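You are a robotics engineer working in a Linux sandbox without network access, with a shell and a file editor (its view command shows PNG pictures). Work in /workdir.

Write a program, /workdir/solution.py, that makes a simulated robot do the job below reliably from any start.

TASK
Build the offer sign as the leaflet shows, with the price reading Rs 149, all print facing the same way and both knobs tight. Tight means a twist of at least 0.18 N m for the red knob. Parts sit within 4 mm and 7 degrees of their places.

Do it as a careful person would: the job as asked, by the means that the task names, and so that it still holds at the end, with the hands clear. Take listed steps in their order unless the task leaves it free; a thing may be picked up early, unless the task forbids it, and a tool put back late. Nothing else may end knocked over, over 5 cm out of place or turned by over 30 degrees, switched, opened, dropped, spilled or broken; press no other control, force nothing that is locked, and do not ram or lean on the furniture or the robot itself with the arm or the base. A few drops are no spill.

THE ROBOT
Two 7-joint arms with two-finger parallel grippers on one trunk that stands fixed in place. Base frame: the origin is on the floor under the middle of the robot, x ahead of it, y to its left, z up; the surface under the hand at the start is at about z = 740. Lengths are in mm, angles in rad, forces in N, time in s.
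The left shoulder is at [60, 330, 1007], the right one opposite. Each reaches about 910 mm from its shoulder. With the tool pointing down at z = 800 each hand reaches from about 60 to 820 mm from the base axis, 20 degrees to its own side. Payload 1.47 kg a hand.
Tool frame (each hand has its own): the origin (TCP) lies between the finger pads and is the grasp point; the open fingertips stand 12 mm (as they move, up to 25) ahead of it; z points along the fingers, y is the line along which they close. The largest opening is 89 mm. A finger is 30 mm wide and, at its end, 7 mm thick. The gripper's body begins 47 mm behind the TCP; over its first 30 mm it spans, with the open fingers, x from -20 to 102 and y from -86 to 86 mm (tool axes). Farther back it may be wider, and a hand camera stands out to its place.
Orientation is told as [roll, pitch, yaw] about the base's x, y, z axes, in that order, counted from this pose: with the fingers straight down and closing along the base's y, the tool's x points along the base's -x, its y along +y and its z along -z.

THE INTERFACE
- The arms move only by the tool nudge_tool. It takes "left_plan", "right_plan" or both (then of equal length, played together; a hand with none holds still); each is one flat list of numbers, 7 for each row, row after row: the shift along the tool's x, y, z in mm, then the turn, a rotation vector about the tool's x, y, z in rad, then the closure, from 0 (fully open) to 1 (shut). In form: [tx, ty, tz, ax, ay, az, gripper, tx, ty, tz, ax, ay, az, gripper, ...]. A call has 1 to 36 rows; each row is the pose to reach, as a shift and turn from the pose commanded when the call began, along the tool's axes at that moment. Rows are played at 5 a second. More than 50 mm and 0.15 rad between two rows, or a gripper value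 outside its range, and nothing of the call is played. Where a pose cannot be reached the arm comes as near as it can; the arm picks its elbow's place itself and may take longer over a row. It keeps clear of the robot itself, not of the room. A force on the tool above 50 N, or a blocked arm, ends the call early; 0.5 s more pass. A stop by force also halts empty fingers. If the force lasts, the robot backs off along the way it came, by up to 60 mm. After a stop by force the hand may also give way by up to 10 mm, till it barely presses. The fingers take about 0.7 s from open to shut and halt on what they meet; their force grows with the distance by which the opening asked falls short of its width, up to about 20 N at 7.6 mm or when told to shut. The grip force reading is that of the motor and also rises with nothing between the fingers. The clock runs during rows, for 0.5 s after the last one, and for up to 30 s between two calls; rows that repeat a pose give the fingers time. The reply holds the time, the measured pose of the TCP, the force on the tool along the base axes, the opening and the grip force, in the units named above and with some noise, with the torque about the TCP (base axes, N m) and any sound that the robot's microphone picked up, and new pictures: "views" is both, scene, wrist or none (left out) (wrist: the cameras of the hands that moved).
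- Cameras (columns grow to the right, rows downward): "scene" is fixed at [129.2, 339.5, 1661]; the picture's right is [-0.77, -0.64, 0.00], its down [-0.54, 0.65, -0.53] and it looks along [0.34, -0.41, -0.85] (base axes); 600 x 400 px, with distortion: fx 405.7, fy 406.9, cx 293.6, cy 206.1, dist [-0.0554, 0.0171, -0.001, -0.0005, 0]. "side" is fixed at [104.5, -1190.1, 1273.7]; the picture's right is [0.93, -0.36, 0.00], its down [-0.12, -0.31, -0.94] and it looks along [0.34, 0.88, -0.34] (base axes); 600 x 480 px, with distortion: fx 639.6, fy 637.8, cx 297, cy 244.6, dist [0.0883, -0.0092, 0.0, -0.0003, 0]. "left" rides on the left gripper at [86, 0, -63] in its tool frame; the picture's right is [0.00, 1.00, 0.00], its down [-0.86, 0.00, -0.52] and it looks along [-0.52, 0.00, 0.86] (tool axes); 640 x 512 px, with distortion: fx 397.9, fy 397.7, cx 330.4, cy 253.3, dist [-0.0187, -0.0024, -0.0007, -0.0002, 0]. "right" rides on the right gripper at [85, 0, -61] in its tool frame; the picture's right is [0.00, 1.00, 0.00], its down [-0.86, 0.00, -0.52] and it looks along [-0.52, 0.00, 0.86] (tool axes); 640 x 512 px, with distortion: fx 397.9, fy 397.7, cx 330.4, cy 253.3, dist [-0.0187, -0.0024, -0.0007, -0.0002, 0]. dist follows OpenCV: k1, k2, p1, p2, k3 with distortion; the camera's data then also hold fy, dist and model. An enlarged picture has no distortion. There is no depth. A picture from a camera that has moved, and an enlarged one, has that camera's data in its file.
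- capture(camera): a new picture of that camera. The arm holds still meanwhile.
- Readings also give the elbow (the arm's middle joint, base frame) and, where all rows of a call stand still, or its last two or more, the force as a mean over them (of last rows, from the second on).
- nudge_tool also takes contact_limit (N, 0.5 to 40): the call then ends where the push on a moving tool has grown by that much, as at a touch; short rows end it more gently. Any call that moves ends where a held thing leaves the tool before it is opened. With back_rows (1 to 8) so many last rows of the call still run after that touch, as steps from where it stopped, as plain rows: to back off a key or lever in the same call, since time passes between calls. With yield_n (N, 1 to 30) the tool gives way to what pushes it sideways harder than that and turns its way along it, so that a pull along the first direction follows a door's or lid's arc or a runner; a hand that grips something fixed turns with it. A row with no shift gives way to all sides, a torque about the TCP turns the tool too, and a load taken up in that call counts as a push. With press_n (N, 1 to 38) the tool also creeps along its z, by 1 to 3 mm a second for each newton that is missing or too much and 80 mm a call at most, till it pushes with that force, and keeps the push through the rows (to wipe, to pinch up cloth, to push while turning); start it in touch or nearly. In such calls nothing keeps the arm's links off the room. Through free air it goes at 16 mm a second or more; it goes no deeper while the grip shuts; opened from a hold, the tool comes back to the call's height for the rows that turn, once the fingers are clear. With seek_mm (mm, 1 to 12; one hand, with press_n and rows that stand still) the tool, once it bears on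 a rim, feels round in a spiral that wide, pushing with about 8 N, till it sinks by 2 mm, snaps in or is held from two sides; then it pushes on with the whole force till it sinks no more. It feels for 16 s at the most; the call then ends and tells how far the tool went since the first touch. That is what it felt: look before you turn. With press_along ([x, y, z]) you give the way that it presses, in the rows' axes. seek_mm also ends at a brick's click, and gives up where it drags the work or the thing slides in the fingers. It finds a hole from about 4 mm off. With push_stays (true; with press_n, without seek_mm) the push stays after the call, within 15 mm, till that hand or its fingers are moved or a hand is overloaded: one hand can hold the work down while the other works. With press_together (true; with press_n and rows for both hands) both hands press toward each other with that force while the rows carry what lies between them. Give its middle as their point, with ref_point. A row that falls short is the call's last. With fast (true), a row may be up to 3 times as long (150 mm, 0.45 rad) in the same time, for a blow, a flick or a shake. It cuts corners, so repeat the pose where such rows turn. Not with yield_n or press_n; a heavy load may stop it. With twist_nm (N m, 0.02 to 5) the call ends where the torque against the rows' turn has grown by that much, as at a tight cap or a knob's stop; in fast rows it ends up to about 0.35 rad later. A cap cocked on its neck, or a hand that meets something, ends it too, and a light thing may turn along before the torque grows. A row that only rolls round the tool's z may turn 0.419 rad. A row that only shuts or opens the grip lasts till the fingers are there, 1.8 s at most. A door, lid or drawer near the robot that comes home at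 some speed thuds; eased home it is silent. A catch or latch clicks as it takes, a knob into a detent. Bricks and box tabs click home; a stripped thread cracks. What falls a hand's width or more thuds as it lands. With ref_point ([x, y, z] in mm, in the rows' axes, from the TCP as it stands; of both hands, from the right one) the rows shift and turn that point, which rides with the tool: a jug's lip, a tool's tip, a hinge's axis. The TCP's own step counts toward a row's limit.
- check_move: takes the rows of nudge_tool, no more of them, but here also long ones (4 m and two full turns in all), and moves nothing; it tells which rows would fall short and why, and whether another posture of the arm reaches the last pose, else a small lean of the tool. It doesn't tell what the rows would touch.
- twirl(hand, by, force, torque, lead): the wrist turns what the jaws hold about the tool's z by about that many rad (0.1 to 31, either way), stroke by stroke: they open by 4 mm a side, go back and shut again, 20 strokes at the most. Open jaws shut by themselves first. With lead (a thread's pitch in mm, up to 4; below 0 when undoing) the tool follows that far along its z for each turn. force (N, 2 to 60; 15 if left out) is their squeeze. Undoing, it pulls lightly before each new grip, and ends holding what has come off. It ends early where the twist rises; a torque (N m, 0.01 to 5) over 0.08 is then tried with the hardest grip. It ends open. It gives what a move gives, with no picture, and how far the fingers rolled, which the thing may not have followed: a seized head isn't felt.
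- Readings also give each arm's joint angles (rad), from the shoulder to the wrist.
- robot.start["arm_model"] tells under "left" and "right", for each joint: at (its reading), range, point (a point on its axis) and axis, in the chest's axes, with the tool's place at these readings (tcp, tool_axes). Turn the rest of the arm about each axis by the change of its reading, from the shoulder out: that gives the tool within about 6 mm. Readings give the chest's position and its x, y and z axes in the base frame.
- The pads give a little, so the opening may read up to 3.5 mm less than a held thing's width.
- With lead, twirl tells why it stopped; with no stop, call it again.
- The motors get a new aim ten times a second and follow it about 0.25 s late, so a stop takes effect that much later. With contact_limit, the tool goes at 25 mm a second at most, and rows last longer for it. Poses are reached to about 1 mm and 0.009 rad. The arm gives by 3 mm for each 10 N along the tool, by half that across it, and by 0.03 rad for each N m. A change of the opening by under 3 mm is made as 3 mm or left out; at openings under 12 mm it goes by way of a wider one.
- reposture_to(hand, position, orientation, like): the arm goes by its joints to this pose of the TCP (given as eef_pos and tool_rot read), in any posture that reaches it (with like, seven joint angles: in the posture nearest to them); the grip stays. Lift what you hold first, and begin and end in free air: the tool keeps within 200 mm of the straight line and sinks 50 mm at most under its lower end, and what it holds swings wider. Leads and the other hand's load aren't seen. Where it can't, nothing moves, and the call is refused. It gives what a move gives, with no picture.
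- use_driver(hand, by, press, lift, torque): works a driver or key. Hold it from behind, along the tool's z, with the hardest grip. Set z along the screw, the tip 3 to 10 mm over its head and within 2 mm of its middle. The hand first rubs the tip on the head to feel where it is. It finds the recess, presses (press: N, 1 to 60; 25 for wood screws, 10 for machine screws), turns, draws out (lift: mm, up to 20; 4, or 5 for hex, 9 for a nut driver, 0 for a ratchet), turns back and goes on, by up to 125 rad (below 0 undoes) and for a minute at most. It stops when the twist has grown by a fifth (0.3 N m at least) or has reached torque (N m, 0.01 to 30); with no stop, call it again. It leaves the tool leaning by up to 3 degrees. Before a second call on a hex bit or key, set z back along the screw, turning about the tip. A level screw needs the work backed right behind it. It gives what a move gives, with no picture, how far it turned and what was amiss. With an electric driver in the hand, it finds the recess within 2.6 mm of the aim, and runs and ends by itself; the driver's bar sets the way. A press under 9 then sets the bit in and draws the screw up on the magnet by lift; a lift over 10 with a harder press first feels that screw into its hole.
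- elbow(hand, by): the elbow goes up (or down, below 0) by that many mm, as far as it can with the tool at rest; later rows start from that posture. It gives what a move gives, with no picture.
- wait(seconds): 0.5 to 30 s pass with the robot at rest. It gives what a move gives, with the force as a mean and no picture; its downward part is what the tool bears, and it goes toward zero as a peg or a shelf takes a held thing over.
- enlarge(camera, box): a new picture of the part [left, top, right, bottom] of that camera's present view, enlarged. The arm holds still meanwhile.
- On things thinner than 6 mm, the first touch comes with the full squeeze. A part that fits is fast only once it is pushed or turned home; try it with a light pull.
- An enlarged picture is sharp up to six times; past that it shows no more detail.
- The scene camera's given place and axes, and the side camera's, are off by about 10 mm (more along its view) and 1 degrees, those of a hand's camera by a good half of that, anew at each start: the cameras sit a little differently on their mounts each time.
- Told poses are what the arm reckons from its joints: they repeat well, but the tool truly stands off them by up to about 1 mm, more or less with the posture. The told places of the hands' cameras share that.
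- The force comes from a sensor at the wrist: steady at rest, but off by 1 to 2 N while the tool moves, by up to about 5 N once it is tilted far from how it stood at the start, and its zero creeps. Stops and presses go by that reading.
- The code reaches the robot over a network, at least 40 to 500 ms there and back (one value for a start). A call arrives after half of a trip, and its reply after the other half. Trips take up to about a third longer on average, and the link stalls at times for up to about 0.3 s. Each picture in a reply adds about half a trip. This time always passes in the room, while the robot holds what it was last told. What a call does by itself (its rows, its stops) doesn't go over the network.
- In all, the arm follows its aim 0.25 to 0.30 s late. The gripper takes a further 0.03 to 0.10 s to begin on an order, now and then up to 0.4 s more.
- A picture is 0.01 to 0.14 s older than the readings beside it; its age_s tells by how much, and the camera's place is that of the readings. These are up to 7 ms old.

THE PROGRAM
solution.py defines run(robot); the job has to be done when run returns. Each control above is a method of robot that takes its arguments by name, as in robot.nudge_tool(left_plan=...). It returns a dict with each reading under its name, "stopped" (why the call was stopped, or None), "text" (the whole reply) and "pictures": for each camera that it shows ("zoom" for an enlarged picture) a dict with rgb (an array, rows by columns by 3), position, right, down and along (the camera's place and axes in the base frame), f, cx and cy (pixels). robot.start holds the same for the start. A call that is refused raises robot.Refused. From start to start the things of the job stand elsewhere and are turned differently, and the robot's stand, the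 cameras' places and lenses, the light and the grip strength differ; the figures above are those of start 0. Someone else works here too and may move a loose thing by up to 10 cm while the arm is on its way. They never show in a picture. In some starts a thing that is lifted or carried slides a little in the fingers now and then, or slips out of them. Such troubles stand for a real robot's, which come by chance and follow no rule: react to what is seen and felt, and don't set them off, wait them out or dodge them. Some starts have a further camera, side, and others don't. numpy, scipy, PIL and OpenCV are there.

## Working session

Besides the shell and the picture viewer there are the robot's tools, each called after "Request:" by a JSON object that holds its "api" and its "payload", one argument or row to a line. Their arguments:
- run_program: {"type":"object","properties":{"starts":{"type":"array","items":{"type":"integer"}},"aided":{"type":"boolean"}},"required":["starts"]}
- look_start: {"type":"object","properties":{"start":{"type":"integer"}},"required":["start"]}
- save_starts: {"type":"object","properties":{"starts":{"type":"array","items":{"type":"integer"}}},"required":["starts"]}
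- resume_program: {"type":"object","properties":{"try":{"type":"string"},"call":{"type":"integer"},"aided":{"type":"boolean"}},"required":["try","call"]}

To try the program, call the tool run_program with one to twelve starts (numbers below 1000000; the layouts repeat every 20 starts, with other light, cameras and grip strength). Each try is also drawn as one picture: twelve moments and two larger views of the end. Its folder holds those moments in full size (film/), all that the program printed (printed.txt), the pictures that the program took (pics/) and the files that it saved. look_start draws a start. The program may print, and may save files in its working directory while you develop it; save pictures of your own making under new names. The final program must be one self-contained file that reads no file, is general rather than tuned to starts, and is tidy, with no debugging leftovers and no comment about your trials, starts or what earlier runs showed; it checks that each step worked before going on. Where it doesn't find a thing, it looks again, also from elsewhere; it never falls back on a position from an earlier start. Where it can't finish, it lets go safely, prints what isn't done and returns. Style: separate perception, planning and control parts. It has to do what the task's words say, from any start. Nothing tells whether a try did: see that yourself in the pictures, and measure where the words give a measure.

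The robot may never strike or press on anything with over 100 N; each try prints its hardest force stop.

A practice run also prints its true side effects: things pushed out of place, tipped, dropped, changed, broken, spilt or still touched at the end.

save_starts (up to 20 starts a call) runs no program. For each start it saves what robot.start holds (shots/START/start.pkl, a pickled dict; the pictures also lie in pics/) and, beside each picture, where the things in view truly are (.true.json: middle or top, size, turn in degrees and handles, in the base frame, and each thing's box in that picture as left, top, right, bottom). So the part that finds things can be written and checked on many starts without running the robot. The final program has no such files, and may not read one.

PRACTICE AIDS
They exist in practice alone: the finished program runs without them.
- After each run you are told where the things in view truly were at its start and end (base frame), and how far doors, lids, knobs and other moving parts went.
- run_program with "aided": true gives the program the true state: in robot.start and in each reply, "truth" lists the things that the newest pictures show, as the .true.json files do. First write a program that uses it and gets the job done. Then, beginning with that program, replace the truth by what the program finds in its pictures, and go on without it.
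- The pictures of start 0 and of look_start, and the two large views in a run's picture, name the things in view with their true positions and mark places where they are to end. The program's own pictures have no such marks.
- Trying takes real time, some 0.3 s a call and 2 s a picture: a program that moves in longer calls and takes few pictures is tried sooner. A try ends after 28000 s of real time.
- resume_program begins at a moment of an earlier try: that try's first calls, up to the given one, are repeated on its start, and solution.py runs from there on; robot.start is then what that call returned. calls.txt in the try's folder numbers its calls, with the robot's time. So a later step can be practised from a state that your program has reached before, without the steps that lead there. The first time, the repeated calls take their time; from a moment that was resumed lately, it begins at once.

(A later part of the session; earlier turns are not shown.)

```bash
cd /workdir; cat src/a_geom.py src/b_parts.py src/c_vision.py
```

```text
"""Builds the offer sign: posts, price rail, "Rs 149", top rail, two tight knobs and the poster, in that order.

Perception fits the parts' edges to pictures from the hands' cameras. Planning picks grasps, viewpoints and routes.
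Control carries the steps out, checks each of them, and tries again where one has failed.
Lengths are in mm and angles in degrees unless said otherwise; a pose is a 4 x 4 matrix.
"""
import copy
import itertools
from contextlib import suppress
from dataclasses import dataclass, field
from functools import cached_property

import cv2
import numpy as np
from scipy.linalg import expm
from scipy.ndimage import gaussian_filter1d
from scipy.optimize import least_squares
from scipy.spatial.transform import Rotation

# =============================================================================
# Geometry
# =============================================================================

EX, EY, EZ = np.eye(3)
TOOL_DOWN = np.diag([-1.0, 1.0, -1.0])


def unit(v):
    v = np.asarray(v, float)
    return v / np.maximum(np.linalg.norm(v, axis=-1, keepdims=True), 1e-12)


def turn(axis, degrees):
    return Rotation.from_rotvec(unit(axis) * np.radians(degrees)).as_matrix()


def pose(position=(0, 0, 0), rotation=np.eye(3)):
    T = np.eye(4)
    T[:3, :3], T[:3, 3] = rotation, position
    return T


def inverse(T):
    return pose(-T[:3, :3].T @ T[:3, 3], T[:3, :3].T)


def apply(T, points):
    return np.asarray(points, float) @ T[:3, :3].T + T[:3, 3]


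def shifted(T, by):
    return pose(T[:3, 3] + by, T[:3, :3])


def raised(T, height):
    return shifted(T, height * EZ)


def stepped(T, step):
    """T after a small shift and a turn about its own origin, both in its parent's axes."""
    return pose(T[:3, 3] + step[:3], Rotation.from_rotvec(step[3:]).as_matrix() @ T[:3, :3])


def difference(T, reference):
    """The step that takes reference to T."""
    spin = Rotation.from_matrix(T[:3, :3] @ reference[:3, :3].T).as_rotvec()
    return np.r_[T[:3, 3] - reference[:3, 3], spin]


def twisted(T, twist):
    """T after a screw motion that is given about the base frame's origin."""
    generator = np.zeros((4, 4))
    generator[:3, :3], generator[:3, 3] = np.cross(np.eye(3), twist[3:]), twist[:3]
    return expm(generator) @ T


def spread(frame, shifts, turns):
    """Six twists that span an uncertainty of so many mm and degrees along a frame's axes."""
    axes, sizes = frame[:3, :3], np.r_[np.ones(3) * shifts, np.ones(3) * np.radians(turns)]
    return np.block([[axes, np.cross(frame[:3, 3], axes.T).T], [np.zeros((3, 3)), axes]]) * sizes


def gap(A, B):
    """Distance in mm and angle in degrees between two poses."""
    step = difference(A, B)
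    return np.linalg.norm(step[:3]), np.degrees(np.linalg.norm(step[3:]))


def heading(vector):
    return np.degrees(np.arctan2(vector[1], vector[0]))


def lean(T):
    """Angle in degrees between a pose's z axis and the vertical."""
    return np.degrees(np.arccos(np.clip(T[2, 2], -1, 1)))


def wrap(degrees):
    return (degrees + 180) % 360 - 180


class Shape:
    """A rigid thing as boxes that hide and collide, and edges that show in pictures.

    A thing that isn't of one tone has marks instead: a tone and the points that show it.
    """

    def __init__(self, tone, symmetry=1):
        self.tone, self.symmetry = tone, symmetry
        self.boxes = np.zeros((0, 2, 3))
        self.edges = np.zeros((0, 13))
        self.marks = None

    def edge(self, a, b, normal, other=None, radius=0.0):
        """An edge between the faces with these normals, or a line on one face."""
        a, b = np.asarray(a, float), np.asarray(b, float)
        count = max(1, int(round(np.linalg.norm(b - a))))
        points = a + (np.arange(count)[:, None] + 0.5) / count * (b - a)
        rest = np.r_[unit(b - a), normal, normal if other is None else other, radius]
        self.edges = np.vstack([self.edges, np.c_[points, np.tile(rest, (count, 1))]])

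    def solid(self, low, high):
        self.boxes = np.concatenate([self.boxes, [[low, high]]])

    def box(self, low, high, radius=0.0):
        """A solid box with its twelve, possibly rounded, edges."""
        self.solid(low, high)
        ends = np.array([low, high], float) + [[radius], [-radius]]
        for i, j in ((1, 2), (2, 0), (0, 1)):
            for side_i, side_j in itertools.product((0, 1), repeat=2):
                a, b = ends.copy()
                a[i] = b[i] = ends[side_i, i]
                a[j] = b[j] = ends[side_j, j]
                self.edge(a, b, np.eye(3)[i] * (2 * side_i - 1), np.eye(3)[j] * (2 * side_j - 1), radius)

    def block(self, length, width, bottom, top, radius=0.0, x=0.0):
        self.box((x - length / 2, -width / 2, bottom), (x + length / 2, width / 2, top), radius)

    def outline(self, corners, normal):
        for a, b in zip(corners, np.roll(corners, -1, axis=0)):
            self.edge(a, b, normal)

    def rectangle(self, x, y, z, length, width, up=1):
        corners = [(x + i * length / 2, y + j * width / 2, z) for i, j in ((-1, -1), (1, -1), (1, 1), (-1, 1))]
        self.outline(corners, up * EZ)

    def circle(self, x, z, radius, up=1):
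        angles = np.linspace(0, 2 * np.pi, 24, endpoint=False)
        self.outline([(x + radius * np.cos(a), radius * np.sin(a), z) for a in angles], up * EZ)

    def prism(self, sides, radius, bottom, top):
        """An upright regular prism with a corner on the x axis."""
        rays = [turn(EZ, 180 * k / sides) @ EX for k in range(2 * sides + 1)]
        for k in range(0, 2 * sides, 2):
            a, b, face = radius * rays[k], radius * rays[k + 2], rays[k + 1]
            self.edge(a + top * EZ, b + top * EZ, face, EZ)
            self.edge(a + bottom * EZ, b + bottom * EZ, face, -EZ)
            self.edge(a + bottom * EZ, a + top * EZ, face, turn(EZ, -360 / sides) @ face)

    def rod(self, radius, bottom, top):
        """The two flanks of an upright cylinder."""
        for normal in (EX, EY, -EX, -EY):
            self.edge(bottom * EZ, top * EZ, normal, np.cross(EZ, normal), -radius)

    @cached_property
    def corners(self):
        return box_corners(self.boxes).reshape(-1, 3)

    @cached_property
    def core(self):
        """Points that lie well inside."""
        return np.vstack([lattice(low + np.minimum(3, (high - low) / 2), high - np.minimum(3, (high - low) / 2), 10)
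                          for low, high in self.boxes])

    @cached_property
    def skin(self):
        """Points all over the surface."""
        clouds = [(lattice(low, high, 7), low, high) for low, high in self.boxes]
        return np.vstack([cloud[((cloud == low) | (cloud == high)).any(axis=1)] for cloud, low, high in clouds])

    @cached_property
    def middle(self):
        return (self.boxes.min(axis=(0, 1)) + self.boxes.max(axis=(0, 1))) / 2


def lattice(low, high, spacing):
    """Evenly spread points that fill a box."""
    lines = [np.linspace(a, b, int(np.ceil((b - a) / spacing)) + 1) for a, b in zip(low, high)]
    return np.stack(np.meshgrid(*lines, indexing="ij"), axis=-1).reshape(-1, len(lines))


def box_corners(boxes):
    return boxes[:, np.array(list(itertools.product((0, 1), repeat=3))), [0, 1, 2]]


def hidden(points, eye, boxes, shrink):
    """Which of the points the boxes hide from the eye."""
    low, high = boxes[:, 0] + shrink, boxes[:, 1] - shrink
    rays = points - eye
    slope = 1 / np.where(np.abs(rays) < 1e-9, 1e-9, rays)[:, None]
    near, far = (low - eye) * slope, (high - eye) * slope
    enter, leave = np.minimum(near, far).max(axis=2), np.maximum(near, far).min(axis=2)
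    return ((enter < leave) & (enter < 1) & (leave > 0)).any(axis=1)


def distance(points, boxes):
    """The least distance from the points to the boxes, along the boxes' axes; below zero inside."""
    outside = np.maximum(boxes[:, 0] - points[:, None], points[:, None] - boxes[:, 1])
    return outside.max(axis=2).min(initial=np.inf)
from a_geom import *

# =============================================================================
# The parts. Each has its origin under its middle, z up and its print toward -y.
# =============================================================================

TABLE = 740.0
SPAN = 100.0
# Heights above the table in the finished sign.
PLATE_TOP, SOCKET_TOP, COLLAR_TOP, SHOULDER, RAIL_TOP, STUD_TOP = 12, 34, 66.6, 147, 157, 168
BLOCK_WIDTHS = {"Rs": 44, "1": 30, "4": 38, "9": 39, "5": 40, "7": 37}
POCKETS = {"Rs": -59.7, "1": -18.6, "4": 19.4, "9": 61.9}
LABEL_Y = -36.1
STARS = np.arange(-60, 61, 30)
HALF_TURN = pose(rotation=turn(EZ, 180))
# The strokes of each block's print, as lines through points (x, z) of its face.
STROKES = {
    "Rs": [[(-16, 23), (-16, 52), (-6, 52), (-1, 48), (-1, 42), (-6, 38), (-16, 38)], [(-9, 38), (-1, 23)],
           [(14, 39), (10, 41), (6, 38), (7, 34), (14, 30), (15, 26), (10, 23), (6, 25)]],
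    "1": [[(0, 18), (0, 59)]],
    "4": [[(-12, 59), (-12, 38), (12, 38)], [(12, 59), (12, 18)]],
    "9": [[(12, 38), (-12, 38), (-12, 59), (12, 59), (12, 18), (-12, 18)]],
    "5": [[(12, 59), (-12, 59), (-12, 38), (12, 38), (12, 18), (-12, 18)]],
    "7": [[(-12, 59), (12, 59), (12, 18)]],
}


def foot_shape():
    shape = Shape("dark")
    shape.block(250, 100, 0, PLATE_TOP, radius=3)
    for x in (-SPAN, SPAN):
        shape.block(22.8, 22.8, PLATE_TOP, SOCKET_TOP, radius=0.4, x=x)
        shape.rectangle(x, 0, SOCKET_TOP, 16.5, 16.5)
    shape.rectangle(0, LABEL_Y, PLATE_TOP + 0.6, 131, 19.1)
    shape.marks = "dark", lattice((-118, -20, PLATE_TOP), (118, 44, PLATE_TOP), 12)
    return shape


def post_shape():
    shape = Shape(None, symmetry=4)
    shape.block(11.9, 11.9, 0, 135, radius=0.5)
    shape.block(20.8, 20.8, 49.4, 54.6, radius=0.4)
    shape.solid((-2.2, -2.2, 135), (2.2, 2.2, 155))
    shape.rod(3, 136, 154)
    shape.circle(0, 156, 2)
    shape.marks = "white", np.vstack([lattice((-8, -8, 53), (8, 8, 53), 16), lattice((-3, -3, 135), (3, 3, 135), 6)])
    return shape


def price_rail_shape():
    shape = Shape("red")
    shape.block(226, 25.9, 0, 16, radius=0.5)
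    for x in (-SPAN, SPAN):
        shape.rectangle(x, 0, 16, 15, 15)
        shape.rectangle(x, 0, 0, 15, 15, up=-1)
    for x in POCKETS.values():
        shape.rectangle(x, 0, 16, 21.5, 11.5)
    return shape


def top_rail_shape():
    shape = Shape("black", symmetry=2)
    shape.block(226, 26, 0, 9.8, radius=0.5)
    shape.block(161, 10, 9.8, 26, radius=0.3)
    shape.rectangle(0, 0, 26, 156, 4.5)
    for x in (-SPAN, SPAN):
        shape.circle(x, 9.8, 3.5)
    return shape


def block_shape(width):
    shape = Shape("white")
    shape.block(width, 19.9, 10, 66, radius=0.8)
    shape.block(20, 10, 0, 10, radius=0.5)
    return shape


def knob_shape():
    shape = Shape("red", symmetry=10)
    shape.prism(10, 14.06, 5, 16)
    shape.circle(0, 16, 3.3)
    shape.rod(7.8, 0, 5)
    for half in ((13.2, 4.3), (11.0, 8.2), (4.3, 13.2)):
        shape.solid((-half[0], -half[1], 5), (*half, 16))
    shape.solid((-5.5, -5.5, 0), (5.5, 5.5, 5))
    return shape


def poster_shape():
    """Its lower edge is left out, as a slot hides that."""
    shape = Shape(None)
    shape.block(150, 1.2, 0, 70)
    shape.edge((-75, -0.6, 52), (75, -0.6, 52), -EY)
    shape.edges = shape.edges[shape.edges[:, 2] > 18]
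    shape.marks = "yellow", lattice((-66, 0, 29), (66, 0, 47), 20)
    return shape


def tray_shape(length, width):
    shape = Shape(None)
    x, y = length / 2, width / 2
    for low, high in (((-x, -y), (x, 4 - y)), ((-x, y - 4), (x, y)), ((-x, -y), (4 - x, y)), ((x - 4, -y), (x, y))):
        shape.solid((*low, 8), (*high, 14))
    return shape


def jaws_shape():
    """The outline of the open fingers as the hand's camera sees it, in the tool frame."""
    shape = Shape(None)
    shape.solid((-1, -1, -1), (1, 1, 1))
    for side in (1, -1):
        shape.edge((15, 52.6 * side, 3), (15, 52.6 * side, 10), EX, side * EY)
        shape.edge((15, 48.6 * side, 11), (15, 51.6 * side, 11), EX, EZ)
        shape.edge((13, 44.6 * side, 10.55), (-12, 44.6 * side, 10.55), -side * EY, EZ)
        shape.edge((-14, 44.6 * side, 8.5), (-14, 44.6 * side, -3.5), -side * EY, -EX)
    shape.marks = "black", lattice((0, -48, 0), (0, 48, 0), 96)
    return shape


SHAPES = {"jaws": jaws_shape(), "foot": foot_shape(), "post": post_shape(), "price rail": price_rail_shape(),
          "top rail": top_rail_shape(), "knob": knob_shape(), "poster": poster_shape(),
          "block": block_shape(38), **{text: block_shape(width) for text, width in BLOCK_WIDTHS.items()}}


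@dataclass(eq=False)
class Body:
    """A thing in the room, the views that it was found in, and whether its front is known."""
    kind: str
    pose: np.ndarray
    shape: Shape = None
    views: list = field(default_factory=list)
    support: float = 0.0
    read: bool = False

    def __post_init__(self):
        self.shape = self.shape or SHAPES[self.kind]

    @property
    def middle(self):
        return apply(self.pose, self.shape.middle)

    @property
    def centred(self):
        return pose(self.middle, self.pose[:3, :3])

    @property
    def bottom(self):
        return apply(self.pose, self.shape.corners)[:, 2].min()

    @property
    def top(self):
        return apply(self.pose, self.shape.corners)[:, 2].max()


def fingertip(opening):
    """How far the fingertips stand ahead of the TCP."""
    return np.sqrt(55 ** 2 - (opening / 2 - 9) ** 2) - 29.7


def finger_boxes(opening):
    """Both fingers with their links and the palm, in the tool frame."""
    half, tip = opening / 2, fingertip(opening)
    finger = np.array([[(-16, half, tip - 42), (16, half + 7, tip)],
                       [(-9, half + 7, tip - 42), (9, half + 14, tip - 6)],
                       [(-14, half + 1, tip - 62), (14, half + 22, tip - 42)],
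                       [(-14, 0.6 * half, tip - 95), (14, 0.74 * half + 53.5, tip - 52)]])
    mirrored = np.sort(finger * (1, -1, 1), axis=1)
    return np.concatenate([finger, mirrored, [[(-22, -54, -80), (22, 54, -47)]]])


def hand_boxes(opening):
    """The whole hand with its wrist and camera, in the tool frame."""
    rest = [[(-38, -54, -150), (38, 54, -80)], [(-45, -45, -290), (45, 45, -150)],
            [(70, -15, -94), (108, 15, -56)], [(30, -7, -130), (80, 7, -80)], [(-60, -20, -116), (-30, 20, -74)]]
    return np.concatenate([finger_boxes(opening), rest])
from b_parts import *

# =============================================================================
# Perception: pictures
# =============================================================================


def ramp(values, low, high):
    return np.clip((values - low) / (high - low), 0, 1)


class Camera:
    """A hand's camera: its told place on the tool, how far it sits off that, and how it shows the table's colour."""

    def __init__(self, picture, tool):
        axes = Rotation.from_matrix(np.c_[picture["right"], picture["down"], picture["along"]])
        self.mount = inverse(tool) @ pose(picture["position"], axes.as_matrix())
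< truncated lines 402-498 >
...urn ramp(-bright, 0.3, 0.55) * ramp(-warm, -0.32, -0.2) * np.maximum(grey, ramp(-bright, 0.8, 1.0))
    return grey * ramp(bright, -0.5, -0.1)


# =============================================================================
# Perception: fitting a part's edges to pictures
# =============================================================================


def visible_edges(shape, eye, stride=1):
    """Edge points that an eye in the part's frame sees, their directions, their outward sides,
    and which of them lie on the outline."""
    edges = shape.edges[::stride]
    points, along, first, second, radius = edges[:, :3], edges[:, 3:6], edges[:, 6:9], edges[:, 9:12], edges[:, 12:13]
    rays = unit(points - eye)
    facing = [(normal * rays).sum(axis=1) < -0.02 for normal in (first, second)]
    rim = facing[0] ^ facing[1]
    outward = unit(np.cross(along, rays))
    outward *= np.where((outward * (first + second)).sum(axis=1) < 0, -1, 1)[:, None]
    lift = np.where(rim[:, None], outward, unit(first + second))
    points = points + np.abs(radius) * lift
    seen = np.where(radius[:, 0] < 0, rim, facing[0] | facing[1])
    seen &= ~hidden(points + (0.3 + 0.5 * np.maximum(radius, 0)) * lift - 0.3 * rays, eye, shape.boxes, 0.1)
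    rim &= ~hidden(eye + 3 * (points + 0.65 * outward - eye), eye, shape.boxes, 0)
    return points[seen], along[seen], outward[seen], rim[seen]


class Edges:
    """A body's edges as one view should show them, and what the picture holds across each."""

    def __init__(self, view, body, T, others, spacing):
        camera = view.pose
        self.view, self.shape = view, body.shape
        self.scale = view.focal / np.linalg.norm(body.middle - camera[:3, 3])
        stride = int(np.ceil(spacing / self.scale))
        points, along, outward, rim = visible_edges(body.shape, apply(inverse(T), camera[:3, 3]), stride)
        points = apply(T, points)
        pixels, keep = view.project(points)
        keep &= ~view.hides(points, others, body)
        self.pixels, self.rim, points = pixels[keep], rim[keep], points[keep]
        local = apply(inverse(camera), points)
        along, outward = (v[keep] @ T[:3, :3].T @ camera[:3, :3] for v in (along, outward))
        along, outward = (v[:, :2] * local[:, 2:] - local[:, :2] * v[:, 2:] for v in (along, outward))
        self.normals = unit(along[:, ::-1] * (1, -1))
        self.normals *= np.where((self.normals * outward).sum(axis=1) < 0, -1, 1)[:, None]
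        pull = np.c_[self.normals, -(self.normals * local[:, :2]).sum(axis=1) / local[:, 2]]
        pull = (view.focal / local[:, 2:] * pull) @ camera[:3, :3].T
        self.slopes = np.c_[pull, np.cross(points, pull)]

    def __len__(self):
        return len(self.pixels)

    def across(self, image, reach):
        lines = self.pixels[:, None] + np.arange(-reach, reach + 1)[:, None] * self.normals[:, None]
        along = 1.5 * self.normals[:, None, ::-1] * (1, -1)
        return sum(sample(image, lines + k * along) for k in (-1, 0, 1)) / 3

    def steps(self, reach):
        """The picture's slope across each edge, and the strength of its peaks from 0 to 1."""
        colours = self.across(self.view.image, reach + 1)
        slope = np.linalg.norm(colours[:, 2:] - colours[:, :-2], axis=2)
        contrast = slope / (colours[:, 1:-1].mean(axis=2) + 30)
        peaks = np.zeros(slope.shape, bool)
        peaks[:, 1:-1] = (slope[:, 1:-1] >= slope[:, 2:]) & (slope[:, 1:-1] > slope[:, :-2])
        return slope, peaks * contrast ** 2 / (contrast ** 2 + 0.1 ** 2)

    def nearest(self, reach):
        """The offset in pixels and the strength of the picture's edge next to each point."""
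        slope, strength = self.steps(reach + 1)
        offsets, rows = np.arange(-reach - 1, reach + 2), np.arange(len(self))
        best = np.clip((strength * np.exp(-2 * (offsets / reach) ** 2)).argmax(axis=1), 1, 2 * reach + 1)
        before, at, after = (slope[rows, best + k] for k in (-1, 0, 1))
        fraction = np.clip(0.5 * (before - after) / np.minimum(before - 2 * at + after, -1e-6), -0.5, 0.5)
        return offsets[best] + fraction, strength[rows, best]

    def merits(self, reach):
        """A function of blur: how well each point would sit at each offset, by edges and by colour."""
        strength = self.steps(reach)[1] * np.where(self.rim, 1.0, 0.5)[:, None]
        if self.shape.tone:
            drop = -np.gradient(self.across(self.view.tone(self.shape.tone), reach), axis=1)
            strength = 0.6 * strength + 1.5 * self.rim[:, None] * drop

        def blurred(blur):
            table = gaussian_filter1d(strength, blur, axis=1, mode="constant") * 2.5 * blur
            return np.clip(table, -0.5, 1.2 if self.shape.tone else 0.8)
        return blurred


def search(body, views, freedom, others, start, size, random):
    """The best pose within about `size` times the freedom, by narrowing random trials."""
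    T = twisted(body.pose, freedom @ start)
    sets = [edges for edges in (Edges(view, body, T, others, 6) for view in views) if len(edges) > 3]
    if not sets:
        return start
    slopes = [edges.slopes @ freedom for edges in sets]
    reaches = [int(np.clip(2.5 * size * np.linalg.norm(slope, axis=1).max(), 4, 80)) for slope in slopes]
    merits = [edges.merits(reach) for edges, reach in zip(sets, reaches)]
    trials = size * random.standard_normal((1500, 6))
    for fineness in (7, 12, 20, 32):
        trials[0] = 0
        total = -0.004 * sum(map(len, sets)) * ((start + trials) ** 2).sum(axis=1)
        for slope, reach, merit in zip(slopes, reaches, merits):
            columns = np.clip(slope @ trials.T + reach + 0.5, 0, 2 * reach).astype(np.intp)
            total += np.take_along_axis(merit(max(0.9, reach / fineness)), columns, axis=1).sum(axis=0)
        best = trials[np.argsort(-total)[:30]]
        scatter = (best - best.mean(axis=0)) / np.sqrt(len(best))
        noise = 0.6 * random.standard_normal((900, 30)) @ scatter + 0.03 * size * random.standard_normal((900, 6))
        trials = np.vstack([best[:1], best, best[np.arange(900) % 30 // 2] + noise])
    return start + best[:3].mean(axis=0)


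def faces(view, T):
    """Whether a view looks at the front of a part with this pose."""
    return unit(view.pose[:3, 3] - T[:3, 3]) @ T[:3, 1] < -0.2


def colour_match(body, T, views, others):
    """How well the views show a body's own colour where it would be, from 0 to 1.

    The hand shades what it holds, and the poster's back has to be blank.
    """
    tone, points = body.shape.marks or (body.shape.tone, body.shape.core)
    points, values = apply(T, points), []
    for view in (view for view in views if view.load is not body):
        if body.kind != "poster" or faces(view, T):
            values.extend(view.tones_at(tone, points, others, body))
        elif faces(view, T @ HALF_TURN):
            values.extend(1 - ramp(view.tones_at(tone, points, others, body), 0.1, 0.5))
    return ramp(np.mean([0.65, *values]), 0.2, 0.65)


@dataclass
class Fit:
    """A pose; for each view the share and the count of its edge points; and how well the views fix it."""
    pose: np.ndarray
    shares: list
    counts: list
    colour: float
    information: np.ndarray

    @property
    def support(self):
        return self.colour * np.dot(self.shares, self.counts) / (sum(self.counts) + 10)

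    @property
    def evidence(self):
        """Edge points borne out, less those that are missing."""
        return np.dot(self.colour * np.array(self.shares) - 0.45, self.counts)


def fit(body, views, freedom, others=(), rounds=(1.0, 0.35)):
    """Fits a body to the views. Each view may be off a little, as the arm's readings are."""
    random, state = np.random.default_rng(0), np.zeros(6)
    for size in rounds:
        state = search(body, views, freedom, others, state, size, random)
    play = spread(pose(body.middle), 0.4, 0.1)
    offsets = np.zeros((len(views), 6))
    for width in (2.0, 1.4, 1.0, 0.8):
        T = twisted(body.pose, freedom @ state)
        normal, right, terms, shares, counts = np.eye(6), -state, [], [], []
        for view, offset in zip(views, offsets):
            edges = Edges(view, body, twisted(T, play @ offset), others, 3)
            tolerance = width * max(1.0, 0.25 * edges.scale)
            misses, strength = edges.nearest(int(2 * tolerance + 1)) if len(edges) else np.zeros((2, 0))
            weights = 0.3 * strength / (1 + (misses / tolerance) ** 2) ** 2 / tolerance ** 2
            shared, own = edges.slopes @ freedom, edges.slopes @ play
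            misses_before = misses + own @ offset
            solver = np.linalg.solve(np.eye(6) + own.T * weights @ own, own.T * weights)
            weighed = shared.T * weights - (shared.T * weights @ own) @ solver
            normal, right = normal + weighed @ shared, right + weighed @ misses_before
            terms.append((solver, misses_before, shared))
            worth = np.where(edges.rim, 1.0, 0.4)
            hits = ramp(strength, 0.15, 0.5) * ramp(-np.abs(misses) / tolerance, -2.0, -1.0)
            shares.append(hits @ worth / max(worth.sum(), 1))
            counts.append(worth.sum())
        step = np.linalg.solve(normal, right)
        offsets = [solver @ (misses - shared @ step) for solver, misses, shared in terms]
        state = state + step
    back = np.linalg.inv(freedom)
    T = twisted(body.pose, freedom @ state)
    return Fit(T, shares, counts, colour_match(body, T, views, others), back.T @ (normal - np.eye(6)) @ back)


def follow(body, views, others, frame, shifts, turns, wider=4):
    """Fits a body where it is thought to be, or further off if the pictures clearly say so."""
    near = fit(body, views, spread(frame, shifts, turns), others, (0.6,))
    shifts, turns = (np.where(np.greater_equal(sizes, 1), wider, 1) * sizes for sizes in (shifts, turns))
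    far = fit(body, views, spread(frame, shifts, turns), others)
    return far if far.evidence > near.evidence + 0.03 * sum(near.counts) + 2 else near


def shunt(body, views, others):
    """Moves a long part along its length if the views clearly say so; its few cross edges are easily mistaken."""
    start, fits = body.pose, []
    for by in (0, -16, 16, -32, 32):
        body.pose = start @ pose((by, 0, 0))
        fits.append(fit(body, views, spread(body.centred, (6, 1.5, 1.5), (2, 1, 1)), others))
    best, body.pose = max(fits, key=lambda result: result.support), start
    if best.support > fits[0].support + 0.06:
        body.pose, body.support = best.pose, best.support


def follow_held(part, view, others, pads):
    """Updates a held part's pose from the hand's view; the z axis of the pads' frame is the way in which it can slide.

    It counts as unmoved unless a short slide, a long one or any move at all explains clearly more of the picture.
    """
    before, room = part.pose, part.top - pads[2, 3] + 12
    sway = 0.8 + 0.15 * abs((part.middle - pads[:3, 3]) @ pads[:3, 0])
    best = fit(part, [view], spread(pads, 0.3, (0.4, 0.25, 0.4)), others, ())
    if best.counts[0] < 40:
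        return
    for slide, shifts, pitch, margin in ((3, (0.6, 0.4, 3), sway, 0.9), (room / 2, (2, 0.4, room / 4), 3, 1.3),
                                         (0, (5, 0.4, 5), 10, 1.3)):
        part.pose = shifted(before, slide * pads[:3, 2])
        moved = fit(part, [view], spread(pads, shifts, (0.6, pitch, 0.6)), others)
        if moved.shares[0] > best.shares[0] + margin / np.sqrt(moved.counts[0] + 1):
            best = moved
    part.pose = best.pose if best.support > 0.35 else before


# =============================================================================
# Perception: maps of the table
# =============================================================================

CELL = 2.5
MAP_X, MAP_Y = np.arange(200, 1040, CELL), np.arange(-680, 680, CELL)
GRID = np.stack(np.meshgrid(MAP_X, MAP_Y, indexing="ij"), axis=-1)


def layer(view, image, height):
    """A picture drawn onto a level plane."""
    corner = np.array([[0, CELL, MAP_X[0]], [CELL, 0, MAP_Y[0]], [0, 0, height], [0, 0, 1]])
    lens = np.array([[view.focal, 0, view.centre[0]], [0, view.focal, view.centre[1]], [0, 0, 1]])
    mapping = lens @ inverse(view.pose)[:3] @ corner
    drawn = cv2.warpPerspective(image, mapping, GRID.shape[1::-1], flags=cv2.INTER_LINEAR | cv2.WARP_INVERSE_MAP)
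    ahead = (GRID - view.pose[:2, 3]) @ view.pose[:2, 2] + (height - view.pose[2, 3]) * view.pose[2, 2] > 0
    return drawn * (ahead if drawn.ndim == 2 else ahead[..., None])


def tone_slice(views, tone, height, overhead=(), least=0):
    """How much the views agree that a material fills each cell of a level plane that enough of them see."""
    masks = [view.clear(overhead) for view in views]
    seen = sum(layer(view, mask, height) for view, mask in zip(views, masks))
    votes = sum(layer(view, mask * view.tone(tone), height) for view, mask in zip(views, masks))
    return (votes / (seen + 0.1)) ** 2 * (seen >= least)


def rectangle_kernel(length, width, yaw, border):
    """Weights that average over a turned rectangle, less its surroundings."""
    reach = int((np.hypot(length, width) / 2 + border) / CELL) + 1
    x, y = np.mgrid[-reach:reach + 1, -reach:reach + 1] * CELL
    c, s = np.cos(np.radians(yaw)), np.sin(np.radians(yaw))
    outside = np.maximum(np.abs(c * x + s * y) - length / 2, np.abs(c * y - s * x) - width / 2)
    inner, outer = ramp(-outside, -1, 1), ramp(outside, 1, 3) * ramp(-outside, -border - 1, -border + 1)
    return (inner / inner.sum() - outer / outer.sum()).astype(np.float32)


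def peaks(scores, least, apart, most):
    """The cells of a map's highest peaks."""
    scores, found = scores.copy(), []
    while len(found) < most and scores.max() > least:
        cell = np.unravel_index(scores.argmax(), scores.shape)
        found.append(cell)
        cv2.circle(scores, (int(cell[1]), int(cell[0])), int(apart / CELL), -1, -1)
    return found


def rectangles(plane, length, width, least, most):
    """Places and headings at which a map shows a rectangle."""
    rows, columns = np.nonzero(plane > least)
    if not len(rows):
        return []
    crop = np.s_[max(rows.min() - 8, 0):rows.max() + 9, max(columns.min() - 8, 0):columns.max() + 9]
    yaws = np.arange(0, 180, 5 if length > 100 else 15 if length > width else 180)
    scores = np.array([cv2.filter2D(plane[crop], -1, rectangle_kernel(length, width, yaw, 10),
                                    borderType=cv2.BORDER_CONSTANT) for yaw in yaws])
    cells = peaks(scores.max(axis=0), least, 0.45 * length + 6, most)
    return [(GRID[crop][cell], yaws[scores[:, cell[0], cell[1]].argmax()]) for cell in cells]


def map_values(plane, points):
    cells = (np.asarray(points)[..., :2] - (MAP_X[0], MAP_Y[0])) / CELL + 0.5
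    cells = np.clip(cells, 0, np.array(plane.shape) - 1).astype(int)
    return plane[cells[..., 0], cells[..., 1]]
```

```bash
cd /workdir; sed -n 1,125p src/c_vision.py
```

```text
from b_parts import *

# =============================================================================
# Perception: pictures
# =============================================================================


def ramp(values, low, high):
    return np.clip((values - low) / (high - low), 0, 1)


class Camera:
    """A hand's camera: its told place on the tool, how far it sits off that, and how it shows the table's colour."""

    def __init__(self, picture, tool):
        axes = Rotation.from_matrix(np.c_[picture["right"], picture["down"], picture["along"]])
        self.mount = inverse(tool) @ pose(picture["position"], axes.as_matrix())
        self.error = np.eye(4)
        self.table_colour = None


class View:
    """One picture, without distortion, and what rode on the hand when it was taken."""

    def __init__(self, picture, camera, tool, opening, load=None):
        self.camera, self.tool, self.load = camera, tool, load
        self.screens = [(None, tool, finger_boxes(opening))] + ([(load, load.pose, load.shape.boxes)] if load else [])
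        self.focal, self.centre = picture["f"], np.array([picture["cx"], picture["cy"]])
        rgb = np.ascontiguousarray(picture["rgb"])
        if "dist" in picture:
            lens = np.array([[self.focal, 0, picture["cx"]], [0, picture["fy"], picture["cy"]], [0, 0, 1]])
            ideal = lens.copy()
            ideal[1, 1] = self.focal
            rgb = cv2.undistort(rgb, lens, np.array(picture["dist"], float), None, ideal)
        self.image = cv2.GaussianBlur(rgb.astype(np.float32), (0, 0), 0.8)
        self.told = tool @ camera.mount
        self.tones = {}

    @property
    def pose(self):
        return self.told @ self.camera.error

    def project(self, points):
        """Pixels of base-frame points, and whether each lies in the picture."""
        local = apply(inverse(self.pose), points)
        pixels = self.centre + self.focal * local[..., :2] / np.maximum(local[..., 2:], 1)
        inside = (pixels > 4) & (pixels < np.array(self.image.shape[1::-1]) - 5)
        return pixels, inside.all(axis=-1) & (local[..., 2] > 30)

    def hides(self, points, others, target):
        """Which base-frame points lie behind the fingers, what they hold, or other bodies."""
        eye, result = self.pose[:3, 3], np.zeros(len(points), bool)
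        for body, T, boxes in self.screens + [(body, body.pose, body.shape.boxes) for body in others]:
            if body is not target:
                back = inverse(T)
                result |= hidden(apply(back, points), apply(back, eye), boxes, -0.8)
        return result

    def clear(self, bodies=()):
        """The part of the picture that the fingers, their load and some bodies leave free."""
        mask = np.ones(self.image.shape[:2], np.uint8)
        for _, T, boxes in self.screens + [(body, body.pose, body.shape.boxes) for body in bodies]:
            for corners in box_corners(boxes + [[-2], [2]]):
                pixels = np.clip(self.project(apply(T, corners))[0], -3e3, 3e3)
                cv2.fillConvexPoly(mask, cv2.convexHull(pixels.astype(np.int32)), 0)
        return np.float32(mask)

    def tone(self, name):
        """How much each pixel looks like a material, from 0 to 1."""
        if name not in self.tones:
            self.tones[name] = np.uint8(255 * tone_map(self.image, self.camera.table_colour, name) + 0.5)
        return self.tones[name] / np.float32(255)

    def tones_at(self, name, points, others, target):
        """How much each of some base-frame points looks like a material, leaving out the hidden ones."""
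        pixels, inside = self.project(points)
        return sample(self.tone(name), pixels[None])[0][inside & ~self.hides(points, others, target)]


def sample(image, pixels):
    pixels = pixels.astype(np.float32)
    return cv2.remap(image, pixels[..., 0], pixels[..., 1], cv2.INTER_LINEAR, borderMode=cv2.BORDER_REPLICATE)


def chroma(colours):
    """Greenness, warmth and brightness, all as logarithms."""
    red, green, blue = np.moveaxis(np.log(colours + 12), -1, 0)
    return green - (red + blue) / 2, red - blue, (red + green + blue) / 3


def table_colour(views):
    """The commonest colour among the greenish greys of some pictures."""
    colours = np.concatenate([view.image[::6, ::6][view.clear()[::6, ::6] > 0] for view in views])
    green, warm, bright = chroma(colours)
    plain = (np.abs(warm + 0.1) < 0.4) & (bright > np.log(55))
    return np.median(colours[plain & (green > np.percentile(green[plain], 50))], axis=0)


def tone_map(image, table, name):
    green, warm, bright = (value - reference for value, reference in zip(chroma(image), chroma(table)))
    if name == "yellow":
        return ramp(green, 0.05, 0.12) * ramp(warm, 0.15, 0.35) * ramp(3 * green - warm, -0.3, -0.15)
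    if name == "red":
        return ramp(-green, 0.2, 0.32) * ramp(warm, 0.35, 0.55)
    if name == "wood":
        return ramp(warm, 0.28, 0.4) * ramp(-np.abs(green + 0.04), -0.16, -0.1)
    green = green - 0.04 * ramp(image.mean(axis=2), 205, 235)
    if name == "table":
        return ramp(-np.abs(green), -0.07, -0.03) * ramp(-np.abs(warm), -0.32, -0.2) * ramp(bright, -1.1, -0.9)
    grey = ramp(-green, 0.03, 0.065) * ramp(green, -0.25, -0.17) * ramp(-warm, -0.42, -0.3)
    if name == "dark":
        return grey * ramp(-bright, -0.3, -0.1)
    if name == "black":
        return ramp(-bright, 0.3, 0.55) * ramp(-warm, -0.32, -0.2) * np.maximum(grey, ramp(-bright, 0.8, 1.0))
    return grey * ramp(bright, -0.5, -0.1)


# =============================================================================
# Perception: fitting a part's edges to pictures
# =============================================================================


def visible_edges(shape, eye, stride=1):
    """Edge points that an eye in the part's frame sees, their directions, their outward sides,
    and which of them lie on the outline."""
```

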